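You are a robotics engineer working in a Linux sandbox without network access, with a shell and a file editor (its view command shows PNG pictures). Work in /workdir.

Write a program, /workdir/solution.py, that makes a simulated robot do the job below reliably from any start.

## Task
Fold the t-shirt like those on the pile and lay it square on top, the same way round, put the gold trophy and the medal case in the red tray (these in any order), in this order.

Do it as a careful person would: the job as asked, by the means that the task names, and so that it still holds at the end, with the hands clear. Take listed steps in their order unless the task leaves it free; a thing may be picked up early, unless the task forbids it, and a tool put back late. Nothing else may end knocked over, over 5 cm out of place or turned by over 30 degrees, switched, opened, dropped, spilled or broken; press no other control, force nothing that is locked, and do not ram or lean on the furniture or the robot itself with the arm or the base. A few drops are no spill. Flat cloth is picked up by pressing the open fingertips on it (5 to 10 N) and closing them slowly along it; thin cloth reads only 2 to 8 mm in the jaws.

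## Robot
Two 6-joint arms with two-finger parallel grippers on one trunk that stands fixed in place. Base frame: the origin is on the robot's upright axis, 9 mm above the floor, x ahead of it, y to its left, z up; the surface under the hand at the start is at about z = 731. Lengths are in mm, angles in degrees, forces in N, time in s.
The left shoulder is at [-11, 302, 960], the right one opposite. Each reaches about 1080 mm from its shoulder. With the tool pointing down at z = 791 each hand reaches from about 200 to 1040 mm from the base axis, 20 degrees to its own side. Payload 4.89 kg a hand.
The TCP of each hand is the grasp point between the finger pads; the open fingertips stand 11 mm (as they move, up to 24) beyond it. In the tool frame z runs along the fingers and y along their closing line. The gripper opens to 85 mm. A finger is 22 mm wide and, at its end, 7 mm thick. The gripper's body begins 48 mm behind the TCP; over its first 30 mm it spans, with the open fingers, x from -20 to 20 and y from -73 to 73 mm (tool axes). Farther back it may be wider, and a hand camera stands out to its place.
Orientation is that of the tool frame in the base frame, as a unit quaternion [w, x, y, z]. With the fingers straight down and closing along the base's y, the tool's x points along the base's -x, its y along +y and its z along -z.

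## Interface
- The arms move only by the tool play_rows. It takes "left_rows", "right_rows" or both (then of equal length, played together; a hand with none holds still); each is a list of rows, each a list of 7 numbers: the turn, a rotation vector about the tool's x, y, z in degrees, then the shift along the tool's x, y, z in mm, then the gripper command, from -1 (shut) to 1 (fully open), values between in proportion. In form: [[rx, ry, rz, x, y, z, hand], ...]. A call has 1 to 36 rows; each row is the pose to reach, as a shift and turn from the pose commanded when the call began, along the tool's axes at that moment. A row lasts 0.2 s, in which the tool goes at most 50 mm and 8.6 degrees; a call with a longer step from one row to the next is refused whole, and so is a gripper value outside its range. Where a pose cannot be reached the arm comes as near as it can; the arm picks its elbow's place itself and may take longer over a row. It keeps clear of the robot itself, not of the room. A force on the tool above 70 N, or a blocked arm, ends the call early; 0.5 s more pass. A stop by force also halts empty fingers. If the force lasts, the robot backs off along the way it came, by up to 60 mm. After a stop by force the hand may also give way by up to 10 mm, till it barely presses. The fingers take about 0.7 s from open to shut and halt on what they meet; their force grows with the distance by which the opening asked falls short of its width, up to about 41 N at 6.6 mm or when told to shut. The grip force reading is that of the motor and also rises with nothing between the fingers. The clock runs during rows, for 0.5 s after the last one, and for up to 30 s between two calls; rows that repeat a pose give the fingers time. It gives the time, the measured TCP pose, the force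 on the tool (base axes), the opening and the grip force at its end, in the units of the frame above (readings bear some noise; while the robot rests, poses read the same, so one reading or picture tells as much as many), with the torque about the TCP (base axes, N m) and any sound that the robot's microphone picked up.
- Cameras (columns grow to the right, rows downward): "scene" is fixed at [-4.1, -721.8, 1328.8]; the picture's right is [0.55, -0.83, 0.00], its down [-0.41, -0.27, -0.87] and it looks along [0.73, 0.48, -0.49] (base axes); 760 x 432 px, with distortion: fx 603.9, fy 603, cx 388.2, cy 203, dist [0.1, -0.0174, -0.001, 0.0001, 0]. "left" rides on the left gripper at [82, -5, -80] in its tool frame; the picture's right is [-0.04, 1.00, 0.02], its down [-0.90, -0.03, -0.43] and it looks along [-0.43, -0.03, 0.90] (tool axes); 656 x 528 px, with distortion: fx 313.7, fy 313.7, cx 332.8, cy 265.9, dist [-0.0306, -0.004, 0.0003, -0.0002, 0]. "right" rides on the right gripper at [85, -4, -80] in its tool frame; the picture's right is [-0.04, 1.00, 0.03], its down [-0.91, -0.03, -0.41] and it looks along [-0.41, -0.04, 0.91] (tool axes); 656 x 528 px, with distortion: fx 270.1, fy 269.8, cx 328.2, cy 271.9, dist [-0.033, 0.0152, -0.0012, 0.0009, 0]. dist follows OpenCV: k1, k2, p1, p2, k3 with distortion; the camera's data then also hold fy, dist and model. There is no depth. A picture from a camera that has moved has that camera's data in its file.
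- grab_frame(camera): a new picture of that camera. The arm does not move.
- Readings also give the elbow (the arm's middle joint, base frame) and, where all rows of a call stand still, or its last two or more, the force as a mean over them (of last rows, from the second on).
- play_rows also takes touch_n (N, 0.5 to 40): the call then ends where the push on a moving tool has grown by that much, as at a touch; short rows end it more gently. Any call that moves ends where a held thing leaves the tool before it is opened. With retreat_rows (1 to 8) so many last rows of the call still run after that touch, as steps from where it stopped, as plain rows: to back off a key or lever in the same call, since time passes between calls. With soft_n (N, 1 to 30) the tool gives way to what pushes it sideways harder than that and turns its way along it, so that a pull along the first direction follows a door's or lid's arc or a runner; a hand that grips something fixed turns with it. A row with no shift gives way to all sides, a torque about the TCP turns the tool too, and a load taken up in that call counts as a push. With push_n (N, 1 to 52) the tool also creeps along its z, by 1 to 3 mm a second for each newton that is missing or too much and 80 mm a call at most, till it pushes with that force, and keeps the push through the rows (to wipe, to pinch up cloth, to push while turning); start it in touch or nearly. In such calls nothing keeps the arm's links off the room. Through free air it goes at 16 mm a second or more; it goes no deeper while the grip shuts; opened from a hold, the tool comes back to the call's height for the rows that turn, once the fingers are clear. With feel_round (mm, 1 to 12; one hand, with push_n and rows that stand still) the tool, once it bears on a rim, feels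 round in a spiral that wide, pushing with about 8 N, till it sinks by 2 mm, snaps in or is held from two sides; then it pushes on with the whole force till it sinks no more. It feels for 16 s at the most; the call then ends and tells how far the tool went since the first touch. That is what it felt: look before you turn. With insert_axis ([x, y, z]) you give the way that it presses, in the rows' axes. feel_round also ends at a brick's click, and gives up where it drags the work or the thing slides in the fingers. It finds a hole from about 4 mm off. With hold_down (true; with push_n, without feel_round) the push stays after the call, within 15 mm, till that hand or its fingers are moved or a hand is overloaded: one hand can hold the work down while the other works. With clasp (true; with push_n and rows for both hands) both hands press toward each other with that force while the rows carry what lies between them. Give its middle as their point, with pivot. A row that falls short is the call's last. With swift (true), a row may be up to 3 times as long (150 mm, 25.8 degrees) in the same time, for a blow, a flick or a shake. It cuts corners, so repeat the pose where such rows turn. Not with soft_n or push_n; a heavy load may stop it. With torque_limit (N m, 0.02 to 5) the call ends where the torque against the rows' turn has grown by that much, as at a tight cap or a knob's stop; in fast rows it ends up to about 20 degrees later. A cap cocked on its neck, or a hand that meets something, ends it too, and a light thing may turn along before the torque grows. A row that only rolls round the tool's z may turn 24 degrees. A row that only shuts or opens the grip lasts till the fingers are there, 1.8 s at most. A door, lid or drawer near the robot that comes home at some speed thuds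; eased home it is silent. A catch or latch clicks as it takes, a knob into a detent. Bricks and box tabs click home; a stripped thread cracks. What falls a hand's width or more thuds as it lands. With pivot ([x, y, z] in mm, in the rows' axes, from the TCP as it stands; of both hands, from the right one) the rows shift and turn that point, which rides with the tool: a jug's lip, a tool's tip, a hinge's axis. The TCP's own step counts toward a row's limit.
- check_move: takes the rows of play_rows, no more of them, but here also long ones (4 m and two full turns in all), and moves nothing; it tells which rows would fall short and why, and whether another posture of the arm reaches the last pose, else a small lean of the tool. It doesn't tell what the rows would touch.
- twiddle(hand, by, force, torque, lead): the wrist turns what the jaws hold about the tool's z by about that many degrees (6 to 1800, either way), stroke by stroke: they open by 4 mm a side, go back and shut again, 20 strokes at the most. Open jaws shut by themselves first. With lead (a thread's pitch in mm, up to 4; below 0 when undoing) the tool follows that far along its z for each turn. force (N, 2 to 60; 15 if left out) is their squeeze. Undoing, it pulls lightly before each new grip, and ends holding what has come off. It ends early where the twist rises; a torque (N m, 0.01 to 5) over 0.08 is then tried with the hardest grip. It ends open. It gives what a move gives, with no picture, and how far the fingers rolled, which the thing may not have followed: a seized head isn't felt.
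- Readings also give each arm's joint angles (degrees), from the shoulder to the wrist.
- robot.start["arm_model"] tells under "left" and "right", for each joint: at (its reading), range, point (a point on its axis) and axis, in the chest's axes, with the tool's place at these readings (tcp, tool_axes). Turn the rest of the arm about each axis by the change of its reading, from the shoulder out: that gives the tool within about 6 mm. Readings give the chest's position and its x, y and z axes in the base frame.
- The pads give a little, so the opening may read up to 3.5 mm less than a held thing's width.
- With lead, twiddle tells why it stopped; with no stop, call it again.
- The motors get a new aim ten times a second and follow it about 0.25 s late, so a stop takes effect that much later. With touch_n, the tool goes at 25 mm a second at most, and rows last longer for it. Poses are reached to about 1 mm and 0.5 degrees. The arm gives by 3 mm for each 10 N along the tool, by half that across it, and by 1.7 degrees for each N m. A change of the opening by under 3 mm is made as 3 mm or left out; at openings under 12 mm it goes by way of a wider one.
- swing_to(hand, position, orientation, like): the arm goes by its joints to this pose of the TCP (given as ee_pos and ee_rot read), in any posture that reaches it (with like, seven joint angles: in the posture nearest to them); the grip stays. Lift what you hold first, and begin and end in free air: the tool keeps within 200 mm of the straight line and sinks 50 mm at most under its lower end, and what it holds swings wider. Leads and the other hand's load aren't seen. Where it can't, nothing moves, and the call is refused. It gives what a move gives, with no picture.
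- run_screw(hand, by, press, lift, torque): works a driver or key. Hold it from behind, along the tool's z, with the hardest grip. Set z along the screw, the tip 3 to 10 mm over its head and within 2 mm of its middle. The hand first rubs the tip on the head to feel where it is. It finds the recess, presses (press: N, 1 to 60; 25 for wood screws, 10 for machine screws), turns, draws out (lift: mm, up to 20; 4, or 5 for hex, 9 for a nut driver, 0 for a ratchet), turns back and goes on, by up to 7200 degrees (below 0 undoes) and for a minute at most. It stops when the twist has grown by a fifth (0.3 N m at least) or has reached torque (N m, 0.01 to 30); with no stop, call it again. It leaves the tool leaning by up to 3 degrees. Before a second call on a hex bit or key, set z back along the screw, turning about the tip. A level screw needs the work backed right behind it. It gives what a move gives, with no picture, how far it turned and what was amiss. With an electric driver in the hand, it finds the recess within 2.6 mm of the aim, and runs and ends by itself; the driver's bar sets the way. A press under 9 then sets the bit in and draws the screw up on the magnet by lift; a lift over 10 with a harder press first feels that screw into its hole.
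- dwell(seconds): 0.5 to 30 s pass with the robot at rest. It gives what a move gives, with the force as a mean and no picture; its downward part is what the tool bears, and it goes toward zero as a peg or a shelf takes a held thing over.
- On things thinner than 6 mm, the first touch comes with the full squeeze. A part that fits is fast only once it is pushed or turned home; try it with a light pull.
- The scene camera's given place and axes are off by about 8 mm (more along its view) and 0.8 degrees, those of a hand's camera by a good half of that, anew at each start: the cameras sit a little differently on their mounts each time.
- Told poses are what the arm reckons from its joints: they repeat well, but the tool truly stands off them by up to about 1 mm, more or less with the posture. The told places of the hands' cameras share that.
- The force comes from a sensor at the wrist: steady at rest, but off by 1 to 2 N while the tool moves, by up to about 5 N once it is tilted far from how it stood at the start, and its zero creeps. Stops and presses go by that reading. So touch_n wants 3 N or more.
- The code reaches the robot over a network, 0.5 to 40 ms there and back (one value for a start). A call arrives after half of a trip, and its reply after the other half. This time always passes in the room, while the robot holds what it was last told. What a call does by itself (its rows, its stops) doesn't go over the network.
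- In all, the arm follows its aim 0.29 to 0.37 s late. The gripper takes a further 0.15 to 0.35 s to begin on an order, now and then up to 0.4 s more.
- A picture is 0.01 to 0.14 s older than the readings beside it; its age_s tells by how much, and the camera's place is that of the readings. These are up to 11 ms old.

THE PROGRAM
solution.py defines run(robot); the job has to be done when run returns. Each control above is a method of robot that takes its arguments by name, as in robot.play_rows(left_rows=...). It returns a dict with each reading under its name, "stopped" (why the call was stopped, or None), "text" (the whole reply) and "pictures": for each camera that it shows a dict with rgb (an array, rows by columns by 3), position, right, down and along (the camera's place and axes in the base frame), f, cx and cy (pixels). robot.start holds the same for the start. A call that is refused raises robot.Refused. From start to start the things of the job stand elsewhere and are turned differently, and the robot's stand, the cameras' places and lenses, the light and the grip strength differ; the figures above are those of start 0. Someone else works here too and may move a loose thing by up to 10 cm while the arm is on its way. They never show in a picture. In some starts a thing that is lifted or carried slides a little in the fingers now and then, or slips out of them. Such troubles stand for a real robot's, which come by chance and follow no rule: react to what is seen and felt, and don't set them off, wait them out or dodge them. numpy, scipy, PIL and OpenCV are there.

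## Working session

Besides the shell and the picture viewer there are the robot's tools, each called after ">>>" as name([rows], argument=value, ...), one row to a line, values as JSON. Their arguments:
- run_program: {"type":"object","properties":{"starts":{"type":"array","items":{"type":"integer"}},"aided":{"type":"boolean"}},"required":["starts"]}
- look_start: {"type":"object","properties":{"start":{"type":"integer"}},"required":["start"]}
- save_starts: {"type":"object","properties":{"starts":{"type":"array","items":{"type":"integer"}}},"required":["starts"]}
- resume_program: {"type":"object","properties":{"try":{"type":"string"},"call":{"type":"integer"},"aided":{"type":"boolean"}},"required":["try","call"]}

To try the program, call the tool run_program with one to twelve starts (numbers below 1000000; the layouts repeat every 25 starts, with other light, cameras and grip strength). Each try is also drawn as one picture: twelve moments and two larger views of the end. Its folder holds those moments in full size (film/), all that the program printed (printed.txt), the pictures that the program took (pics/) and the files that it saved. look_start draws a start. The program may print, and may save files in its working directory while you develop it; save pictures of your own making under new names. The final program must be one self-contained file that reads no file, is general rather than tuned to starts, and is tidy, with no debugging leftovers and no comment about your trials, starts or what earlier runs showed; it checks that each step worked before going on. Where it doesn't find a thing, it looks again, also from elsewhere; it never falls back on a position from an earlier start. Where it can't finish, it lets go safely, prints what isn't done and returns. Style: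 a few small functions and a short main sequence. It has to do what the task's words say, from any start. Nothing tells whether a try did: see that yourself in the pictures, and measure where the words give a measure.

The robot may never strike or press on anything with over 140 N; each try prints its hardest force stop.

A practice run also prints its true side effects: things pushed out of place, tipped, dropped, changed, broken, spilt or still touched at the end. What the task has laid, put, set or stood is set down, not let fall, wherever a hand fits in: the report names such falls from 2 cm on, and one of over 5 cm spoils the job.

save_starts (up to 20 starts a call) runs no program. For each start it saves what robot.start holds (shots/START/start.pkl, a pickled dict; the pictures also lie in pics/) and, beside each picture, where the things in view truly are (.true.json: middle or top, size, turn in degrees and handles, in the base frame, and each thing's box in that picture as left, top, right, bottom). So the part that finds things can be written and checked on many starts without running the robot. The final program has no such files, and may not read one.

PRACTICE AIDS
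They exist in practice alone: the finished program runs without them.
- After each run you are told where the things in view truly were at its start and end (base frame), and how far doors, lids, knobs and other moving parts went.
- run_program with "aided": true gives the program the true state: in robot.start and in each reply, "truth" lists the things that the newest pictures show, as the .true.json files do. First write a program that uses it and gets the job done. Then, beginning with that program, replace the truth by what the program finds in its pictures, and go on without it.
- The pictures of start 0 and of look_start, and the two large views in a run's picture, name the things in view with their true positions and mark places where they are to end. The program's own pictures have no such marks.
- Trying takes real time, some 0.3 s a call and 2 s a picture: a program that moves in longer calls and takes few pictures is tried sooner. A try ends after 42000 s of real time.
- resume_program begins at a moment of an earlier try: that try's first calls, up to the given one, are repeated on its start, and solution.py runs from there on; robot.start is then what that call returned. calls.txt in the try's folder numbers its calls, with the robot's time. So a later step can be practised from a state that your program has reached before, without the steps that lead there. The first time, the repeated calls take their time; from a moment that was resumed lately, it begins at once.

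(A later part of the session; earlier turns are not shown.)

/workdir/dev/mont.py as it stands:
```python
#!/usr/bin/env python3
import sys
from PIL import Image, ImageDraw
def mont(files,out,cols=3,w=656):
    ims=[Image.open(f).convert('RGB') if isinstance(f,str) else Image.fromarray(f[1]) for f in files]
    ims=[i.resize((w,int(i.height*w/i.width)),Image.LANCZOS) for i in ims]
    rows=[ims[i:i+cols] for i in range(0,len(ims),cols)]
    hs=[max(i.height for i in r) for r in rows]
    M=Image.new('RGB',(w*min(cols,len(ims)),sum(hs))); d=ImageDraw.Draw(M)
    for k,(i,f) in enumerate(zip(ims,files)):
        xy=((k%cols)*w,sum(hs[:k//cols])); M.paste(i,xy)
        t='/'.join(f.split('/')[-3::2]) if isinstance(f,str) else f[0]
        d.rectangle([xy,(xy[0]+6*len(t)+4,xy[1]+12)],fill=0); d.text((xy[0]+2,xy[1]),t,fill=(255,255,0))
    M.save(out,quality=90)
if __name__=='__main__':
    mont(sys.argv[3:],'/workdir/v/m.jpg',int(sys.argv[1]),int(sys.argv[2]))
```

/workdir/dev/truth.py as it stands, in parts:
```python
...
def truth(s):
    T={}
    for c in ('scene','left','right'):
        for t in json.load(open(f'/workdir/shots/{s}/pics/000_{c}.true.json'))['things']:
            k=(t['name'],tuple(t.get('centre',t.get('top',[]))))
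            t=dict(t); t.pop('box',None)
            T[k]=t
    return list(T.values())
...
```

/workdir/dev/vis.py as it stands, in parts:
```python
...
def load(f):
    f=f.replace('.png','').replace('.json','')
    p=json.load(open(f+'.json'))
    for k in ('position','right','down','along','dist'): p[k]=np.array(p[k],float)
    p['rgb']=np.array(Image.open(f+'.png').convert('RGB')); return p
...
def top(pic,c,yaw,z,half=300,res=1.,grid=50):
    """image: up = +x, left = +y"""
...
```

>>> run_program(starts=[1,2,3,6,9,10,13,17,18,20,21,23], aided=true)

```text
start 1: the program ran to its end; ended at 32 s after 27 calls; force stops 0; side effects: none; picture: runs/005_start1/film.png
truly, at the start (base frame, mm): green t-shirt middle [578.0, 179.0, 758.0], its own corners (two of the hem, then the upper outer ends) [[354.0, 19.0, 755.0], [350.0, 353.0, 755.0], [724.0, 363.0, 754.0], [704.0, -55.0, 755.0]], the middle of its top edge [720.0, 142.0, 768.0], 93% lying open; gold trophy middle [750.0, -151.0, 786.0], turned -171.0 degrees; prize tray top [701.0, -342.0, 757.0], turned 89.0 degrees; medal case middle [661.0, -183.0, 763.0], turned 96.0 degrees; cream folding board middle [574.0, 193.0, 750.0], turned -88.0 degrees; folded green t-shirt middle [461.0, -276.0, 784.0], turned -87.0 degrees; folded green t-shirt middle [471.0, -273.0, 763.0], turned -89.0 degrees; white shirt board middle [466.0, -271.0, 750.0], turned -88.0 degrees; red tray middle [701.0, -342.0, 764.0], turned 89.0 degrees; small prize board middle [690.0, -270.0, 750.0], turned -90.0 degrees; orange duster middle [867.0, -342.0, 771.0], its own corners [[880.0, -323.0, 754.0], [945.0, -396.0, 757.0], [914.0, -304.0, 794.0], [764.0, -241.0, 777.0]], 32% lying open
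truly, at the end (base frame, mm): green t-shirt middle [578.0, 180.0, 758.0], its own corners (two of the hem, then the upper outer ends) [[354.0, 19.0, 755.0], [350.0, 353.0, 756.0], [724.0, 363.0, 755.0], [704.0, -55.0, 756.0]], the middle of its top edge [721.0, 142.0, 772.0], 93% lying open; gold trophy middle [750.0, -151.0, 786.0], turned -171.0 degrees; prize tray top [701.0, -342.0, 757.0], turned 89.0 degrees; medal case middle [661.0, -183.0, 763.0], turned 96.0 degrees; folded green t-shirt middle [471.0, -273.0, 763.0], turned -89.0 degrees; cream folding board middle [574.0, 193.0, 750.0], turned -88.0 degrees; folded green t-shirt middle [461.0, -276.0, 784.0], turned -87.0 degrees; white shirt board middle [466.0, -271.0, 750.0], turned -88.0 degrees; small prize board middle [690.0, -270.0, 750.0], turned -90.0 degrees; red tray middle [701.0, -342.0, 764.0], turned 89.0 degrees

start 2: the program ran to its end; ended at 28 s after 27 calls; force stops 0; side effects: none; picture: runs/005_start2/film.png
truly, at the start (base frame, mm): green t-shirt middle [699.0, 233.0, 757.0], its own corners (two of the hem, then the upper outer ends) [[485.0, 57.0, 755.0], [460.0, 390.0, 755.0], [836.0, 429.0, 754.0], [839.0, 3.0, 755.0]], the middle of its top edge [817.0, 203.0, 764.0], 93% lying open; gold trophy middle [899.0, -107.0, 789.0], turned 41.0 degrees; prize tray top [837.0, -278.0, 757.0], turned 94.0 degrees; medal case middle [806.0, -119.0, 763.0], turned 165.0 degrees; folded green t-shirt middle [618.0, -202.0, 784.0], turned -81.0 degrees; folded green t-shirt middle [629.0, -195.0, 763.0], turned -84.0 degrees; white shirt board middle [623.0, -196.0, 750.0], turned -82.0 degrees; red tray middle [837.0, -278.0, 763.0], turned 94.0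 degrees; small prize board middle [848.0, -207.0, 750.0], turned -87.0 degrees; cream folding board middle [695.0, 243.0, 750.0], turned -85.0 degrees; orange duster middle [1020.0, -277.0, 771.0], its own corners [[1034.0, -259.0, 754.0], [1100.0, -329.0, 757.0], [1066.0, -244.0, 807.0], [921.0, -175.0, 793.0]], 31% lying open
truly, at the end (base frame, mm): green t-shirt middle [699.0, 233.0, 757.0], its own corners (two of the hem, then the upper outer ends) [[485.0, 57.0, 755.0], [460.0, 390.0, 755.0], [836.0, 429.0, 754.0], [839.0, 3.0, 755.0]], the middle of its top edge [817.0, 203.0, 764.0], 93% lying open; gold trophy middle [899.0, -107.0, 789.0], turned 41.0 degrees; prize tray top [837.0, -278.0, 757.0], turned 94.0 degrees; medal case middle [806.0, -119.0, 763.0], turned 165.0 degrees; folded green t-shirt middle [629.0, -195.0, 763.0], turned -84.0 degrees; folded green t-shirt middle [618.0, -202.0, 784.0], turned -81.0 degrees; white shirt board middle [623.0, -196.0, 750.0], turned -82.0 degrees; cream folding board middle [695.0, 243.0, 750.0], turned -85.0 degrees; small prize board middle [848.0, -207.0, 750.0], turned -87.0 degrees; red tray middle [837.0, -278.0, 763.0], turned 94.0 degrees

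start 3: the program ran to its end; ended at 31 s after 27 calls; force stops 0; side effects: none; picture: runs/005_start3/film.png
truly, at the start (base frame, mm): green t-shirt middle [526.0, 79.0, 743.0], its own corners (two of the hem, then the upper outer ends) [[287.0, -69.0, 741.0], [307.0, 263.0, 741.0], [604.0, 168.0, 763.0], [630.0, -171.0, 741.0]], the middle of its top edge [728.0, 75.0, 741.0], 98% lying open; gold trophy middle [660.0, -323.0, 772.0], turned 177.0 degrees; prize tray top [641.0, -453.0, 743.0], turned 89.0 degrees; medal case middle [732.0, -263.0, 748.0], turned -33.0 degrees; red tray middle [641.0, -453.0, 751.0], turned 89.0 degrees; cream folding board middle [521.0, 85.0, 736.0], turned -93.0 degrees; folded green t-shirt middle [415.0, -353.0, 771.0], turned -90.0 degrees; small prize board middle [643.0, -393.0, 736.0], turned -91.0 degrees; folded green t-shirt middle [425.0, -350.0, 750.0], turned -93.0 degrees; white shirt board middle [420.0, -349.0, 736.0], turned -91.0 degrees; orange duster middle [797.0, -472.0, 758.0], its own corners [[814.0, -455.0, 740.0], [871.0, -534.0, 743.0], [849.0, -437.0, 784.0], [705.0, -369.0, 750.0]], 31% lying open; blue dish middle [826.0, -479.0, 748.0], turned -90.0 degrees
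truly, at the end (base frame, mm): green t-shirt middle [526.0, 79.0, 742.0], its own corners (two of the hem, then the upper outer ends) [[287.0, -69.0, 741.0], [307.0, 263.0, 741.0], [604.0, 168.0, 763.0], [630.0, -171.0, 741.0]], the middle of its top edge [728.0, 75.0, 741.0], 98% lying open; gold trophy middle [660.0, -323.0, 772.0], turned 177.0 degrees; prize tray top [641.0, -453.0, 743.0], turned 89.0 degrees; medal case middle [732.0, -263.0, 748.0], turned -33.0 degrees; folded green t-shirt middle [425.0, -350.0, 750.0], turned -93.0 degrees; folded green t-shirt middle [415.0, -353.0, 771.0], turned -90.0 degrees; white shirt board middle [420.0, -349.0, 736.0], turned -91.0 degrees; cream folding board middle [521.0, 85.0, 736.0], turned -93.0 degrees; small prize board middle [643.0, -393.0, 736.0], turned -91.0 degrees; red tray middle [641.0, -453.0, 751.0], turned 89.0 degrees

start 6: the program ran to its end; ended at 31 s after 27 calls; force stops 0; side effects: none; picture: runs/005_start6/film.png
truly, at the start (base frame, mm): green t-shirt middle [633.0, 126.0, 751.0], its own corners (two of the hem, then the upper outer ends) [[416.0, -57.0, 749.0], [394.0, 276.0, 749.0], [740.0, 369.0, 749.0], [774.0, -102.0, 750.0]], the middle of its top edge [818.0, 159.0, 749.0], 100% lying open; gold trophy middle [703.0, -302.0, 783.0], turned -63.0 degrees; prize tray top [705.0, -440.0, 752.0], turned 91.0 degrees; medal case middle [759.0, -248.0, 758.0], turned -38.0 degrees; cream folding board middle [614.0, 117.0, 745.0], turned -88.0 degrees; red tray middle [705.0, -440.0, 759.0], turned 91.0 degrees; folded green t-shirt middle [480.0, -332.0, 779.0], turned -88.0 degrees; folded green t-shirt middle [490.0, -328.0, 758.0], turned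 -91.0 degrees; small prize board middle [710.0, -361.0, 745.0], turned -91.0 degrees; white shirt board middle [485.0, -327.0, 745.0], turned -90.0 degrees; orange duster middle [881.0, -401.0, 766.0], its own corners [[894.0, -385.0, 748.0], [952.0, -464.0, 752.0], [938.0, -378.0, 802.0], [796.0, -286.0, 790.0]], 30% lying open; blue dish middle [907.0, -410.0, 757.0], turned -91.0 degrees
truly, at the end (base frame, mm): green t-shirt middle [633.0, 126.0, 751.0], its own corners (two of the hem, then the upper outer ends) [[416.0, -57.0, 749.0], [394.0, 276.0, 749.0], [740.0, 369.0, 749.0], [774.0, -102.0, 750.0]], the middle of its top edge [818.0, 159.0, 749.0], 100% lying open; gold trophy middle [703.0, -302.0, 783.0], turned -63.0 degrees; prize tray top [705.0, -440.0, 752.0], turned 91.0 degrees; medal case middle [759.0, -248.0, 758.0], turned -38.0 degrees; folded green t-shirt middle [490.0, -328.0, 758.0], turned -91.0 degrees; folded green t-shirt middle [480.0, -332.0, 779.0], turned -88.0 degrees; white shirt board middle [485.0, -327.0, 745.0], turned -90.0 degrees; cream folding board middle [614.0, 117.0, 745.0], turned -88.0 degrees; small prize board middle [710.0, -361.0, 745.0], turned -91.0 degrees; red tray middle [705.0, -440.0, 759.0], turned 91.0 degrees

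start 9: the program ran to its end; ended at 32 s after 27 calls; force stops 1, the hardest at 71 N; side effects: none; picture: runs/005_start9/film.png
truly, at the start (base frame, mm): green t-shirt middle [468.0, 138.0, 747.0], its own corners (two of the hem, then the upper outer ends) [[231.0, -23.0, 745.0], [384.0, 182.0, 764.0], [580.0, 392.0, 746.0], [577.0, -112.0, 746.0]], the middle of its top edge [666.0, 139.0, 746.0], 98% lying open; gold trophy middle [570.0, -239.0, 777.0], turned 79.0 degrees; prize tray top [561.0, -394.0, 748.0], turned 90.0 degrees; medal case middle [638.0, -167.0, 754.0], turned 165.0 degrees; red tray middle [561.0, -394.0, 755.0], turned 90.0 degrees; small prize board middle [561.0, -310.0, 741.0], turned -92.0 degrees; folded green t-shirt middle [340.0, -295.0, 775.0], turned -84.0 degrees; cream folding board middle [458.0, 141.0, 741.0], turned -90.0 degrees; folded green t-shirt middle [352.0, -287.0, 754.0], turned -87.0 degrees; white shirt board middle [345.0, -290.0, 741.0], turned -86.0 degrees; orange duster middle [725.0, -369.0, 762.0], its own corners [[743.0, -354.0, 745.0], [793.0, -438.0, 748.0], [780.0, -347.0, 799.0], [638.0, -256.0, 775.0]], 31% lying open; blue dish middle [754.0, -379.0, 752.0], turned -97.0 degrees
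truly, at the end (base frame, mm): green t-shirt middle [468.0, 138.0, 747.0], its own corners (two of the hem, then the upper outer ends) [[231.0, -23.0, 745.0], [384.0, 181.0, 764.0], [581.0, 392.0, 746.0], [577.0, -112.0, 746.0]], the middle of its top edge [667.0, 139.0, 746.0], 98% lying open; gold trophy middle [570.0, -239.0, 777.0], turned 79.0 degrees; prize tray top [561.0, -394.0, 748.0], turned 90.0 degrees; medal case middle [638.0, -167.0, 754.0], turned 165.0 degrees; folded green t-shirt middle [352.0, -287.0, 754.0], turned -87.0 degrees; folded green t-shirt middle [340.0, -295.0, 775.0], turned -84.0 degrees; white shirt board middle [345.0, -290.0, 741.0], turned -86.0 degrees; cream folding board middle [458.0, 141.0, 741.0], turned -90.0 degrees; small prize board middle [561.0, -310.0, 741.0], turned -92.0 degrees; red tray middle [561.0, -394.0, 755.0], turned 90.0 degrees

start 10: the program crashed; ended at 0 s after 0 calls; force stops 0; side effects: none; picture: runs/005_start10/film.png
truly, at the start (base frame, mm): green t-shirt middle [544.0, 70.0, 739.0], its own corners (two of the hem, then the upper outer ends) [[360.0, -74.0, 738.0], [323.0, 249.0, 738.0], [676.0, 313.0, 739.0], [634.0, -189.0, 739.0]], the middle of its top edge [744.0, 55.0, 738.0], 100% lying open; gold trophy middle [683.0, -281.0, 772.0], turned 121.0 degrees; prize tray top [615.0, -421.0, 741.0], turned 88.0 degrees; medal case middle [598.0, -239.0, 748.0], turned -17.0 degrees; cream folding board middle [537.0, 74.0, 734.0], turned -95.0 degrees; red tray middle [615.0, -421.0, 749.0], turned 88.0 degrees; orange duster middle [758.0, -471.0, 756.0], its own corners [[775.0, -458.0, 738.0], [823.0, -543.0, 741.0], [810.0, -446.0, 793.0], [682.0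, -351.0, 760.0]], 31% lying open; small prize board middle [611.0, -373.0, 734.0], turned -96.0 degrees; folded green t-shirt middle [388.0, -341.0, 769.0], turned -97.0 degrees; blue dish middle [786.0, -483.0, 746.0], turned -100.0 degrees; folded green t-shirt middle [398.0, -340.0, 747.0], turned -100.0 degrees
truly, at the end (base frame, mm): green t-shirt middle [544.0, 70.0, 739.0], its own corners (two of the hem, then the upper outer ends) [[360.0, -74.0, 738.0], [323.0, 249.0, 738.0], [676.0, 313.0, 739.0], [634.0, -189.0, 739.0]], the middle of its top edge [744.0, 55.0, 738.0], 100% lying open; gold trophy middle [683.0, -281.0, 772.0], turned 121.0 degrees; prize tray top [615.0, -421.0, 741.0], turned 88.0 degrees; medal case middle [598.0, -239.0, 748.0], turned -17.0 degrees; cream folding board middle [537.0, 74.0, 734.0], turned -95.0 degrees; red tray middle [615.0, -421.0, 749.0], turned 88.0 degrees; orange duster middle [758.0, -471.0, 756.0], its own corners [[775.0, -458.0, 738.0], [823.0, -543.0, 741.0], [810.0, -446.0, 793.0], [682.0, -351.0, 760.0]], 31% lying open; small prize board middle [611.0, -373.0, 734.0], turned -96.0 degrees; folded green t-shirt middle [388.0, -341.0, 769.0], turned -97.0 degrees; blue dish middle [786.0, -483.0, 746.0], turned -100.0 degrees; folded green t-shirt middle [398.0, -340.0, 747.0], turned -100.0 degrees
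Traceback (most recent call last):
  File "solution.py", line 90, in run
    pile=loc('white shirt board'); pr=(loc('gold trophy')+loc('medal case')+loc('red tray'))/3
  File "solution.py", line 89, in <lambda>
    loc=lambda n:F.F.inv().apply(np.array(thing(robot.start,n)[0]['centre'])-F.c)[:2]
                                          ~~~~~~~~~~~~~~~~~~~~^^^
IndexError: list index out of range

start 13: the program ran to its end; ended at 31 s after 27 calls; force stops 0; side effects: none; picture: runs/005_start13/film.png
truly, at the start (base frame, mm): green t-shirt middle [694.0, 35.0, 746.0], its own corners (two of the hem, then the upper outer ends) [[456.0, -109.0, 743.0], [490.0, 222.0, 743.0], [848.0, 265.0, 745.0], [770.0, -219.0, 760.0]], the middle of its top edge [753.0, 45.0, 756.0], 88% lying open; gold trophy middle [751.0, -261.0, 774.0], turned 85.0 degrees; prize tray top [752.0, -485.0, 746.0], turned 80.0 degrees; medal case middle [830.0, -310.0, 751.0], turned 161.0 degrees; folded green t-shirt middle [546.0, -377.0, 772.0], turned -97.0 degrees; folded green t-shirt middle [556.0, -376.0, 751.0], turned -100.0 degrees; white shirt board middle [552.0, -373.0, 738.0], turned -98.0 degrees; red tray middle [752.0, -485.0, 753.0], turned 80.0 degrees; cream folding board middle [697.0, 33.0, 738.0], turned -96.0 degrees; small prize board middle [765.0, -416.0, 739.0], turned -100.0 degrees
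truly, at the end (base frame, mm): green t-shirt middle [694.0, 35.0, 746.0], its own corners (two of the hem, then the upper outer ends) [[456.0, -109.0, 743.0], [490.0, 222.0, 743.0], [848.0, 265.0, 745.0], [770.0, -219.0, 760.0]], the middle of its top edge [753.0, 45.0, 756.0], 88% lying open; gold trophy middle [751.0, -261.0, 774.0], turned 85.0 degrees; prize tray top [752.0, -485.0, 746.0], turned 80.0 degrees; medal case middle [830.0, -310.0, 751.0], turned 161.0 degrees; folded green t-shirt middle [546.0, -377.0, 772.0], turned -97.0 degrees; folded green t-shirt middle [556.0, -376.0, 751.0], turned -100.0 degrees; white shirt board middle [552.0, -373.0, 738.0], turned -98.0 degrees; cream folding board middle [697.0, 33.0, 738.0], turned -96.0 degrees; small prize board middle [765.0, -416.0, 739.0], turned -100.0 degrees; red tray middle [752.0, -485.0, 753.0], turned 80.0 degrees

start 17: the program ran to its end; ended at 30 s after 27 calls; force stops 1, the hardest at 70 N; side effects: none; picture: runs/005_start17/film.png
truly, at the start (base frame, mm): green t-shirt middle [603.0, 22.0, 746.0], its own corners (two of the hem, then the upper outer ends) [[352.0, -114.0, 745.0], [402.0, 214.0, 745.0], [759.0, 243.0, 745.0], [630.0, -50.0, 759.0]], the middle of its top edge [803.0, -19.0, 745.0], 96% lying open; gold trophy middle [632.0, -373.0, 780.0], turned -6.0 degrees; prize tray top [613.0, -494.0, 747.0], turned 79.0 degrees; medal case middle [686.0, -317.0, 753.0], turned 23.0 degrees; folded green t-shirt middle [414.0, -407.0, 774.0], turned -106.0 degrees; folded green t-shirt middle [423.0, -412.0, 753.0], turned -109.0 degrees; cream folding board middle [601.0, 17.0, 740.0], turned -98.0 degrees; white shirt board middle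 [420.0, -404.0, 740.0], turned -107.0 degrees; red tray middle [613.0, -494.0, 754.0], turned 79.0 degrees; small prize board middle [626.0, -430.0, 740.0], turned -101.0 degrees
truly, at the end (base frame, mm): green t-shirt middle [603.0, 22.0, 746.0], its own corners (two of the hem, then the upper outer ends) [[352.0, -114.0, 745.0], [402.0, 214.0, 745.0], [759.0, 243.0, 745.0], [630.0, -50.0, 759.0]], the middle of its top edge [803.0, -19.0, 745.0], 96% lying open; gold trophy middle [632.0, -373.0, 780.0], turned -6.0 degrees; prize tray top [613.0, -494.0, 747.0], turned 79.0 degrees; medal case middle [686.0, -317.0, 753.0], turned 23.0 degrees; folded green t-shirt middle [423.0, -412.0, 753.0], turned -109.0 degrees; folded green t-shirt middle [414.0, -407.0, 774.0], turned -106.0 degrees; white shirt board middle [420.0, -404.0, 740.0], turned -107.0 degrees; cream folding board middle [601.0, 17.0, 740.0], turned -98.0 degrees; small prize board middle [626.0, -430.0, 740.0], turned -101.0 degrees; red tray middle [613.0, -494.0, 754.0], turned 79.0 degrees

start 18: the program ran to its end; ended at 31 s after 27 calls; force stops 0; side effects: none; picture: runs/005_start18/film.png
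truly, at the start (base frame, mm): green t-shirt middle [545.0, 126.0, 757.0], its own corners (two of the hem, then the upper outer ends) [[319.0, -51.0, 756.0], [442.0, 159.0, 760.0], [636.0, 388.0, 756.0], [672.0, -115.0, 756.0]], the middle of its top edge [741.0, 143.0, 756.0], 97% lying open; gold trophy middle [663.0, -291.0, 786.0], turned 27.0 degrees; prize tray top [662.0, -408.0, 757.0], turned 90.0 degrees; medal case middle [623.0, -238.0, 764.0], turned 95.0 degrees; folded green t-shirt middle [429.0, -331.0, 785.0], turned -90.0 degrees; folded green t-shirt middle [439.0, -329.0, 764.0], turned -93.0 degrees; white shirt board middle [434.0, -326.0, 751.0], turned -91.0 degrees; cream folding board middle [533.0, 128.0, 751.0], turned -86.0 degrees; red tray middle [662.0, -408.0, 764.0], turned 90.0 degrees; small prize board middle [649.0, -344.0, 750.0], turned -87.0 degrees; orange duster middle [819.0, -416.0, 773.0], its own corners [[832.0, -402.0, 755.0], [896.0, -474.0, 758.0], [868.0, -380.0, 807.0], [722.0, -312.0, 774.0]], 31% lying open; blue dish middle [848.0, -422.0, 763.0], turned -89.0 degrees
truly, at the end (base frame, mm): green t-shirt middle [545.0, 126.0, 757.0], its own corners (two of the hem, then the upper outer ends) [[319.0, -52.0, 756.0], [442.0, 159.0, 760.0], [636.0, 388.0, 756.0], [672.0, -115.0, 757.0]], the middle of its top edge [741.0, 143.0, 756.0], 97% lying open; gold trophy middle [663.0, -291.0, 786.0], turned 27.0 degrees; prize tray top [662.0, -408.0, 757.0], turned 90.0 degrees; medal case middle [623.0, -238.0, 764.0], turned 95.0 degrees; folded green t-shirt middle [439.0, -329.0, 764.0], turned -93.0 degrees; folded green t-shirt middle [429.0, -331.0, 785.0], turned -90.0 degrees; white shirt board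 middle [434.0, -326.0, 751.0], turned -91.0 degrees; cream folding board middle [533.0, 128.0, 751.0], turned -86.0 degrees; small prize board middle [649.0, -344.0, 750.0], turned -87.0 degrees; red tray middle [662.0, -408.0, 764.0], turned 90.0 degrees

start 20: the program ran to its end; ended at 31 s after 27 calls; force stops 0; side effects: none; picture: runs/005_start20/film.png
truly, at the start (base frame, mm): green t-shirt middle [596.0, -27.0, 742.0], its own corners (two of the hem, then the upper outer ends) [[512.0, -90.0, 758.0], [391.0, 174.0, 741.0], [748.0, 200.0, 741.0], [657.0, -297.0, 741.0]], the middle of its top edge [789.0, -65.0, 741.0], 97% lying open; gold trophy middle [590.0, -462.0, 770.0], turned 114.0 degrees; prize tray top [556.0, -569.0, 742.0], turned 69.0 degrees; medal case middle [611.0, -389.0, 749.0], turned -15.0 degrees; cream folding board middle [584.0, -27.0, 736.0], turned -100.0 degrees; red tray middle [556.0, -569.0, 749.0], turned 69.0 degrees; folded green t-shirt middle [378.0, -421.0, 770.0], turned -109.0 degrees; folded green t-shirt middle [387.0, -426.0, 749.0], turned -112.0 degrees; small prize board middle [577.0, -501.0, 736.0], turned -107.0 degrees; white shirt board middle [384.0, -418.0, 736.0], turned -110.0 degrees; orange duster middle [718.0, -641.0, 758.0], its own corners [[735.0, -633.0, 740.0], [778.0, -717.0, 743.0], [773.0, -617.0, 788.0], [650.0, -521.0, 756.0]], 32% lying open; blue dish middle [745.0, -656.0, 747.0], turned -103.0 degrees
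truly, at the end (base frame, mm): green t-shirt middle [596.0, -27.0, 742.0], its own corners (two of the hem, then the upper outer ends) [[512.0, -90.0, 758.0], [391.0, 174.0, 741.0], [749.0, 200.0, 741.0], [657.0, -297.0, 741.0]], the middle of its top edge [789.0, -65.0, 741.0], 97% lying open; gold trophy middle [590.0, -462.0, 770.0], turned 114.0 degrees; prize tray top [556.0, -569.0, 742.0], turned 69.0 degrees; medal case middle [611.0, -389.0, 749.0], turned -15.0 degrees; folded green t-shirt middle [378.0, -421.0, 770.0], turned -109.0 degrees; folded green t-shirt middle [387.0, -426.0, 749.0], turned -112.0 degrees; white shirt board middle [384.0, -418.0, 736.0], turned -110.0 degrees; cream folding board middle [584.0, -27.0, 736.0], turned -100.0 degrees; small prize board middle [577.0, -501.0, 736.0], turned -107.0 degrees; red tray middle [556.0, -569.0, 749.0], turned 69.0 degrees

start 21: the program ran to its end; ended at 30 s after 27 calls; force stops 0; side effects: none; picture: runs/005_start21/film.png
truly, at the start (base frame, mm): green t-shirt middle [643.0, 90.0, 753.0], its own corners (two of the hem, then the upper outer ends) [[492.0, 60.0, 763.0], [432.0, 282.0, 753.0], [786.0, 325.0, 752.0], [724.0, -176.0, 753.0]], the middle of its top edge [842.0, 64.0, 752.0], 100% lying open; gold trophy middle [709.0, -322.0, 784.0], turned 110.0 degrees; prize tray top [690.0, -443.0, 753.0], turned 85.0 degrees; medal case middle [685.0, -261.0, 760.0], turned -6.0 degrees; cream folding board middle [635.0, 89.0, 747.0], turned -97.0 degrees; folded green t-shirt middle [470.0, -320.0, 781.0], turned -89.0 degrees; folded green t-shirt middle [482.0, -312.0, 760.0], turned -92.0 degrees; white shirt board middle [475.0, -315.0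, 747.0], turned -90.0 degrees; red tray middle [690.0, -443.0, 760.0], turned 85.0 degrees; small prize board middle [696.0, -374.0, 747.0], turned -95.0 degrees; orange duster middle [849.0, -470.0, 768.0], its own corners [[868.0, -454.0, 751.0], [919.0, -537.0, 754.0], [902.0, -439.0, 795.0], [758.0, -360.0, 788.0]], 31% lying open
truly, at the end (base frame, mm): green t-shirt middle [643.0, 90.0, 753.0], its own corners (two of the hem, then the upper outer ends) [[487.0, 60.0, 763.0], [432.0, 282.0, 753.0], [787.0, 325.0, 752.0], [724.0, -176.0, 753.0]], the middle of its top edge [842.0, 64.0, 752.0], 100% lying open; gold trophy middle [709.0, -322.0, 784.0], turned 110.0 degrees; prize tray top [690.0, -443.0, 753.0], turned 85.0 degrees; medal case middle [685.0, -261.0, 760.0], turned -6.0 degrees; folded green t-shirt middle [482.0, -312.0, 760.0], turned -92.0 degrees; folded green t-shirt middle [470.0, -320.0, 781.0], turned -89.0 degrees; white shirt board middle [475.0, -315.0, 747.0], turned -90.0 degrees; cream folding board middle [635.0, 89.0, 747.0], turned -97.0 degrees; small prize board middle [696.0, -374.0, 747.0], turned -95.0 degrees; red tray middle [690.0, -443.0, 760.0], turned 85.0 degrees

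start 23: the program ran to its end; ended at 32 s after 27 calls; force stops 0; side effects: none; picture: runs/005_start23/film.png
truly, at the start (base frame, mm): green t-shirt middle [654.0, 151.0, 758.0], its own corners (two of the hem, then the upper outer ends) [[564.0, 120.0, 770.0], [399.0, 280.0, 756.0], [732.0, 412.0, 757.0], [796.0, -89.0, 757.0]], the middle of its top edge [852.0, 173.0, 756.0], 97% lying open; gold trophy middle [731.0, -239.0, 791.0], turned -139.0 degrees; prize tray top [761.0, -362.0, 758.0], turned 97.0 degrees; medal case middle [769.0, -170.0, 765.0], turned -9.0 degrees; folded green t-shirt middle [525.0, -329.0, 785.0], turned -90.0 degrees; cream folding board middle [645.0, 146.0, 751.0], turned -83.0 degrees; red tray middle [761.0, -362.0, 765.0], turned 97.0 degrees; folded green t-shirt middle [535.0, -329.0, 764.0], turned -93.0 degrees; white shirt board middle [530.0, -325.0, 751.0], turned -91.0 degrees; small prize board middle [752.0, -289.0, 751.0], turned -83.0 degrees; orange duster middle [910.0, -384.0, 773.0], its own corners [[925.0, -367.0, 755.0], [988.0, -441.0, 758.0], [958.0, -349.0, 810.0], [808.0, -281.0, 779.0]], 32% lying open; blue dish middle [940.0, -390.0, 763.0], turned -88.0 degrees
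truly, at the end (base frame, mm): green t-shirt middle [654.0, 151.0, 758.0], its own corners (two of the hem, then the upper outer ends) [[562.0, 118.0, 770.0], [399.0, 280.0, 759.0], [732.0, 412.0, 758.0], [796.0, -89.0, 758.0]], the middle of its top edge [852.0, 173.0, 756.0], 97% lying open; gold trophy middle [731.0, -239.0, 791.0], turned -139.0 degrees; prize tray top [761.0, -362.0, 758.0], turned 97.0 degrees; medal case middle [769.0, -170.0, 765.0], turned -9.0 degrees; cream folding board middle [645.0, 146.0, 751.0], turned -83.0 degrees; folded green t-shirt middle [535.0, -329.0, 764.0], turned -93.0 degrees; folded green t-shirt middle [525.0, -329.0, 785.0], turned -90.0 degrees; white shirt board middle [530.0, -325.0, 751.0], turned -91.0 degrees; small prize board middle [752.0, -289.0, 751.0], turned -83.0 degrees; red tray middle [761.0, -362.0, 765.0], turned 97.0 degrees
```

```bash
cd /workdir; ls runs/005_start1 runs/005_start1/pics | grep -v json | tr '\n' ' '; grep -h TOUCH runs/005*/log.txt | awk '{printf "%s %.1f %s; ", $2,$3,$6}'; grep -h "^{" runs/005_start1/log.txt; grep -E "^#.*move" runs/005*/log.txt | grep -v "changed by as much" | grep -E "row" | cut -c1-400; tail -qn1 runs/005*/log.txt | cut -c1-30; dev/show.py 4 490 005:L >/dev/null; cd dev; python3 -c "
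from vis import *; from truth import truth
out=[]
for s in [1, 2, 3, 6, 9, 10, 13, 17, 18, 20, 21, 23]:
    b=[t for t in truth(s) if t['name']=='cream folding board'][0]
    out.append((str(s),top(load(f'../runs/005_start{s}/pics/002_left'),b['centre'],b['yaw']+90,b['centre'][2]+6,290,.8)))
mont(out,'../v/m.jpg',4,490)"
```

```text
runs/005_start1: calls.txt film film.png log.txt pics printed.txt solution.py  runs/005_start1/pics: 000_left.png 000_right.png 000_scene.png 002_left.png 003_right.png 005_left.png 006_right.png 009_left.png 010_right.png 012_right.png 014_right.png 017_right.png 019_right.png left 23.6 3.1]; right 24.2 5.3]; left 22.9 5.3]; right 23.3 3.3]; left 24.2 5.4]; right 24.1 5.5]; left 23.8 6.2]; right 23.8 2.8]; left 23.4 5.4]; right 23.8 4.3]; left 23.7 3.6]; right 23.9 2.7]; left 24.2 5.1]; right 23.9 3.6]; left 24.1 5.6]; right 24.3 5.3]; left 24.4 3.5]; right 23.9 6.0]; left 23.3 5.2]; right 23.7 5.0]; left 23.6 4.4]; right 24.2 5.8]; {'stopped': None, 'text': 'right hand would fall short: row 2 (row 2: joint 3 at its end (1 is at the shoulder); short by 285.0 mm and 0.0 degrees; no clear posture reaches the last pose from here)', 'right hand would fall short': 'row 2 (row 2: joint 3 at its end (1 is at the shoulder); short by 285.0 mm and 0.0 degrees; no clear posture reaches the last pose from here)', 'truth': [{'name': 'green t-shirt', 'centre': [578.0, 179.0, 758.0], 'corners': [[354.0, 19.0, 755.0], [704.0, -55.0, 755.0], [719.0, 374.0, 755.0], [350.0, 353.0, 755.0]], 'top_z': 795.0, 'own_corners': [[354.0, 19.0, 755.0], [350.0, 353.0, 755.0], [724.0, 363.0, 754.0], [704.0, -55.0, 755.0]], 'lies_open': 0.93, 'neck': [720.0, 142.0, 768.0]}, {'name': 'gold trophy', 'centre': [750.0, -151.0, 786.0], 'size': [40.0, 40.0, 67.0], 'yaw': -171.0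, 'tilt': 0, 'foot_top_z': [753.0, 820.0]}, {'name': 'prize tray', 'top': [701.0, -342.0, 757.0], 'size': [132.0, 99.0], 'yaw': 89.0}, {'name': 'medal case', 'centre': [661.0, -183.0, 763.0], 'size': [46.0, 59.0, 19.0], 'yaw': 96.0, 'tilt': 0, 'foot_top_z': [753.0, 772.0]}, {'name': 'cream folding board', 'centre': [574.0, 193.0, 750.0], 'size': [567.0, 479.0, 6.0], 'yaw': -88.0, 'tilt': 0, 'foot_top_z': [747.0, 753.0]}, {'name': 'folded green t-shirt', 'centre': [461.0, -276.0, 784.0], 'size': [189.0, 229.0, 21.0], 'yaw': -87.0, 'tilt': 0, 'foot_top_z': [773.0, 794.0]}, {'name': 'folded green t-shirt', 'centre': [471.0, -273.0, 763.0], 'size': [189.0, 229.0, 21.0], 'yaw': -89.0, 'tilt': 0, 'foot_top_z': [750.0, 775.0]}, {'name': 'white shirt board', 'centre': [466.0, -271.0, 750.0], 'size': [212.0, 245.0, 6.0], 'yaw': -88.0, 'tilt': 0, 'foot_top_z': [747.0, 753.0]}], 'pictures': {}}
{'stopped': None, 'text': 'right hand would fall short: row 2 (row 2: joint 3 at its end (1 is at the shoulder); short by 275.0 mm and 0.0 degrees; no clear posture reaches the last pose from here)', 'right hand would fall short': 'row 2 (row 2: joint 3 at its end (1 is at the shoulder); short by 275.0 mm and 0.0 degrees; no clear posture reaches the last pose from here)', 'truth': [{'name': 'green t-shirt', 'centre': [578.0, 179.0, 758.0], 'corners': [[354.0, 19.0, 755.0], [704.0, -55.0, 755.0], [719.0, 374.0, 755.0], [350.0, 353.0, 755.0]], 'top_z': 795.0, 'own_corners': [[354.0, 19.0, 755.0], [350.0, 353.0, 755.0], [724.0, 363.0, 754.0], [704.0, -55.0, 755.0]], 'lies_open': 0.93, 'neck': [720.0, 142.0, 768.0]}, {'name': 'gold trophy', 'centre': [750.0, -151.0, 786.0], 'size': [40.0, 40.0, 67.0], 'yaw': -171.0, 'tilt': 0, 'foot_top_z': [753.0, 820.0]}, {'name': 'prize tray', 'top': [701.0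, -342.0, 757.0], 'size': [132.0, 99.0], 'yaw': 89.0}, {'name': 'medal case', 'centre': [661.0, -183.0, 763.0], 'size': [46.0, 59.0, 19.0], 'yaw': 96.0, 'tilt': 0, 'foot_top_z': [753.0, 772.0]}, {'name': 'cream folding board', 'centre': [574.0, 193.0, 750.0], 'size': [567.0, 479.0, 6.0], 'yaw': -88.0, 'tilt': 0, 'foot_top_z': [747.0, 753.0]}, {'name': 'folded green t-shirt', 'centre': [461.0, -276.0, 784.0], 'size': [189.0, 229.0, 21.0], 'yaw': -87.0, 'tilt': 0, 'foot_top_z': [773.0, 794.0]}, {'name': 'folded green t-shirt', 'centre': [471.0, -273.0, 763.0], 'size': [189.0, 229.0, 21.0], 'yaw': -89.0, 'tilt': 0, 'foot_top_z': [750.0, 775.0]}, {'name': 'white shirt board', 'centre': [466.0, -271.0, 750.0], 'size': [212.0, 245.0, 6.0], 'yaw': -88.0, 'tilt': 0, 'foot_top_z': [747.0, 753.0]}], 'pictures': {}}
{'stopped': None, 'text': 'every row is in reach', 'every row is in reach': '', 'truth': [{'name': 'green t-shirt', 'centre': [578.0, 179.0, 758.0], 'corners': [[354.0, 19.0, 755.0], [704.0, -55.0, 755.0], [719.0, 374.0, 755.0], [350.0, 353.0, 755.0]], 'top_z': 795.0, 'own_corners': [[354.0, 19.0, 755.0], [350.0, 353.0, 755.0], [724.0, 363.0, 754.0], [704.0, -55.0, 755.0]], 'lies_open': 0.93, 'neck': [720.0, 142.0, 768.0]}, {'name': 'gold trophy', 'centre': [750.0, -151.0, 786.0], 'size': [40.0, 40.0, 67.0], 'yaw': -171.0, 'tilt': 0, 'foot_top_z': [753.0, 820.0]}, {'name': 'prize tray', 'top': [701.0, -342.0, 757.0], 'size': [132.0, 99.0], 'yaw': 89.0}, {'name': 'medal case', 'centre': [661.0, -183.0, 763.0], 'size': [46.0, 59.0, 19.0], 'yaw': 96.0, 'tilt': 0, 'foot_top_z': [753.0, 772.0]}, {'name': 'cream folding board', 'centre': [574.0, 193.0, 750.0], 'size': [567.0, 479.0, 6.0], 'yaw': -88.0, 'tilt': 0, 'foot_top_z': [747.0, 753.0]}, {'name': 'folded green t-shirt',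 'centre': [461.0, -276.0, 784.0], 'size': [189.0, 229.0, 21.0], 'yaw': -87.0, 'tilt': 0, 'foot_top_z': [773.0, 794.0]}, {'name': 'folded green t-shirt', 'centre': [471.0, -273.0, 763.0], 'size': [189.0, 229.0, 21.0], 'yaw': -89.0, 'tilt': 0, 'foot_top_z': [750.0, 775.0]}, {'name': 'white shirt board', 'centre': [466.0, -271.0, 750.0], 'size': [212.0, 245.0, 6.0], 'yaw': -88.0, 'tilt': 0, 'foot_top_z': [747.0, 753.0]}], 'pictures': {}}
runs/005_start17/log.txt:#22 move t=27.9 real=31 l:[521.9, 244.9, 825.1] F[0.3, 0.9, 0.0] o0.0 g37.0 r:[461.4, -180.4, 767.6] F[0.6, -0.2, 0.1] o7.6 g0.0 stopped in row 10 (right hand): the force on the tool passed its limit at 70 N (the readings are from after the stop); the commanded pose is now the measured one
runs/005_start9/log.txt:#19 move t=24.1 real=28 l:[347.3, 356.2, 767.8] F[-3.5, -2.1, 12.3] o7.2 g0.1 r:[347.3, -74.7, 788.2] F[0.0, -0.4, 0.3] o0.0 g35.2 stopped in row 11 (left hand): the force on the tool passed its limit at 71 N (the readings are from after the stop); the commanded pose is now the measured one
#24 move t=32.0 real=53 l:[456
#24 move t=31.4 real=36 l:[609
#24 move t=30.3 real=35 l:[522
#24 move t=31.4 real=38 l:[407
#24 move t=27.7 real=31 l:[566
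#24 move t=30.8 real=34 l:[513
#24 move t=29.8 real=38 l:[552
#24 move t=31.5 real=45 l:[509
#24 move t=31.3 real=37 l:[422
#24 move t=31.5 real=42 l:[495
#24 move t=31.9 real=41 l:[348Traceback (most recent call last):
  File "<string>", line 6, in <module>
    out.append((str(s),top(load(f'../runs/005_start{s}/pics/002_left'),b['centre'],b['yaw']+90,b['centre'][2]+6,290,.8)))
                           ~~~~^^^^^^^^^^^^^^^^^^^^^^^^^^^^^^^^^^^^^^^
  File "/workdir/dev/vis.py", line 6, in load
    p=json.load(open(f+'.json'))
                ~~~~^^^^^^^^^^^
FileNotFoundError: [Errno 2] No such file or directory: '../runs/005_start10/pics/002_left.json'
```

View /workdir/v/m.jpg

```text
read_image /workdir/v/m.jpg failed: ret.returncode=1, ret.stderr=b'convert: the picture is 1960x4410 pixels; each side may be at most 4096\n'
```

```bash
cd /workdir/dev; python3 -c "
from vis import *; from truth import truth
out=[]
for s in [1, 2, 3, 6, 9, 13, 17, 18, 20, 21, 23]:
    b=[t for t in truth(s) if t['name']=='cream folding board'][0]
    out.append((str(s),top(load(f'../runs/005_start{s}/pics/002_left'),b['centre'],b['yaw']+90,b['centre'][2]+6,290,.8)))
out.append(('10',top(load(f'../shots/10/pics/000_scene'),(537,74),-5,740,290,.8)))
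mont(out,'../v/m.jpg',4,490)"
```

```text
(no output)
```

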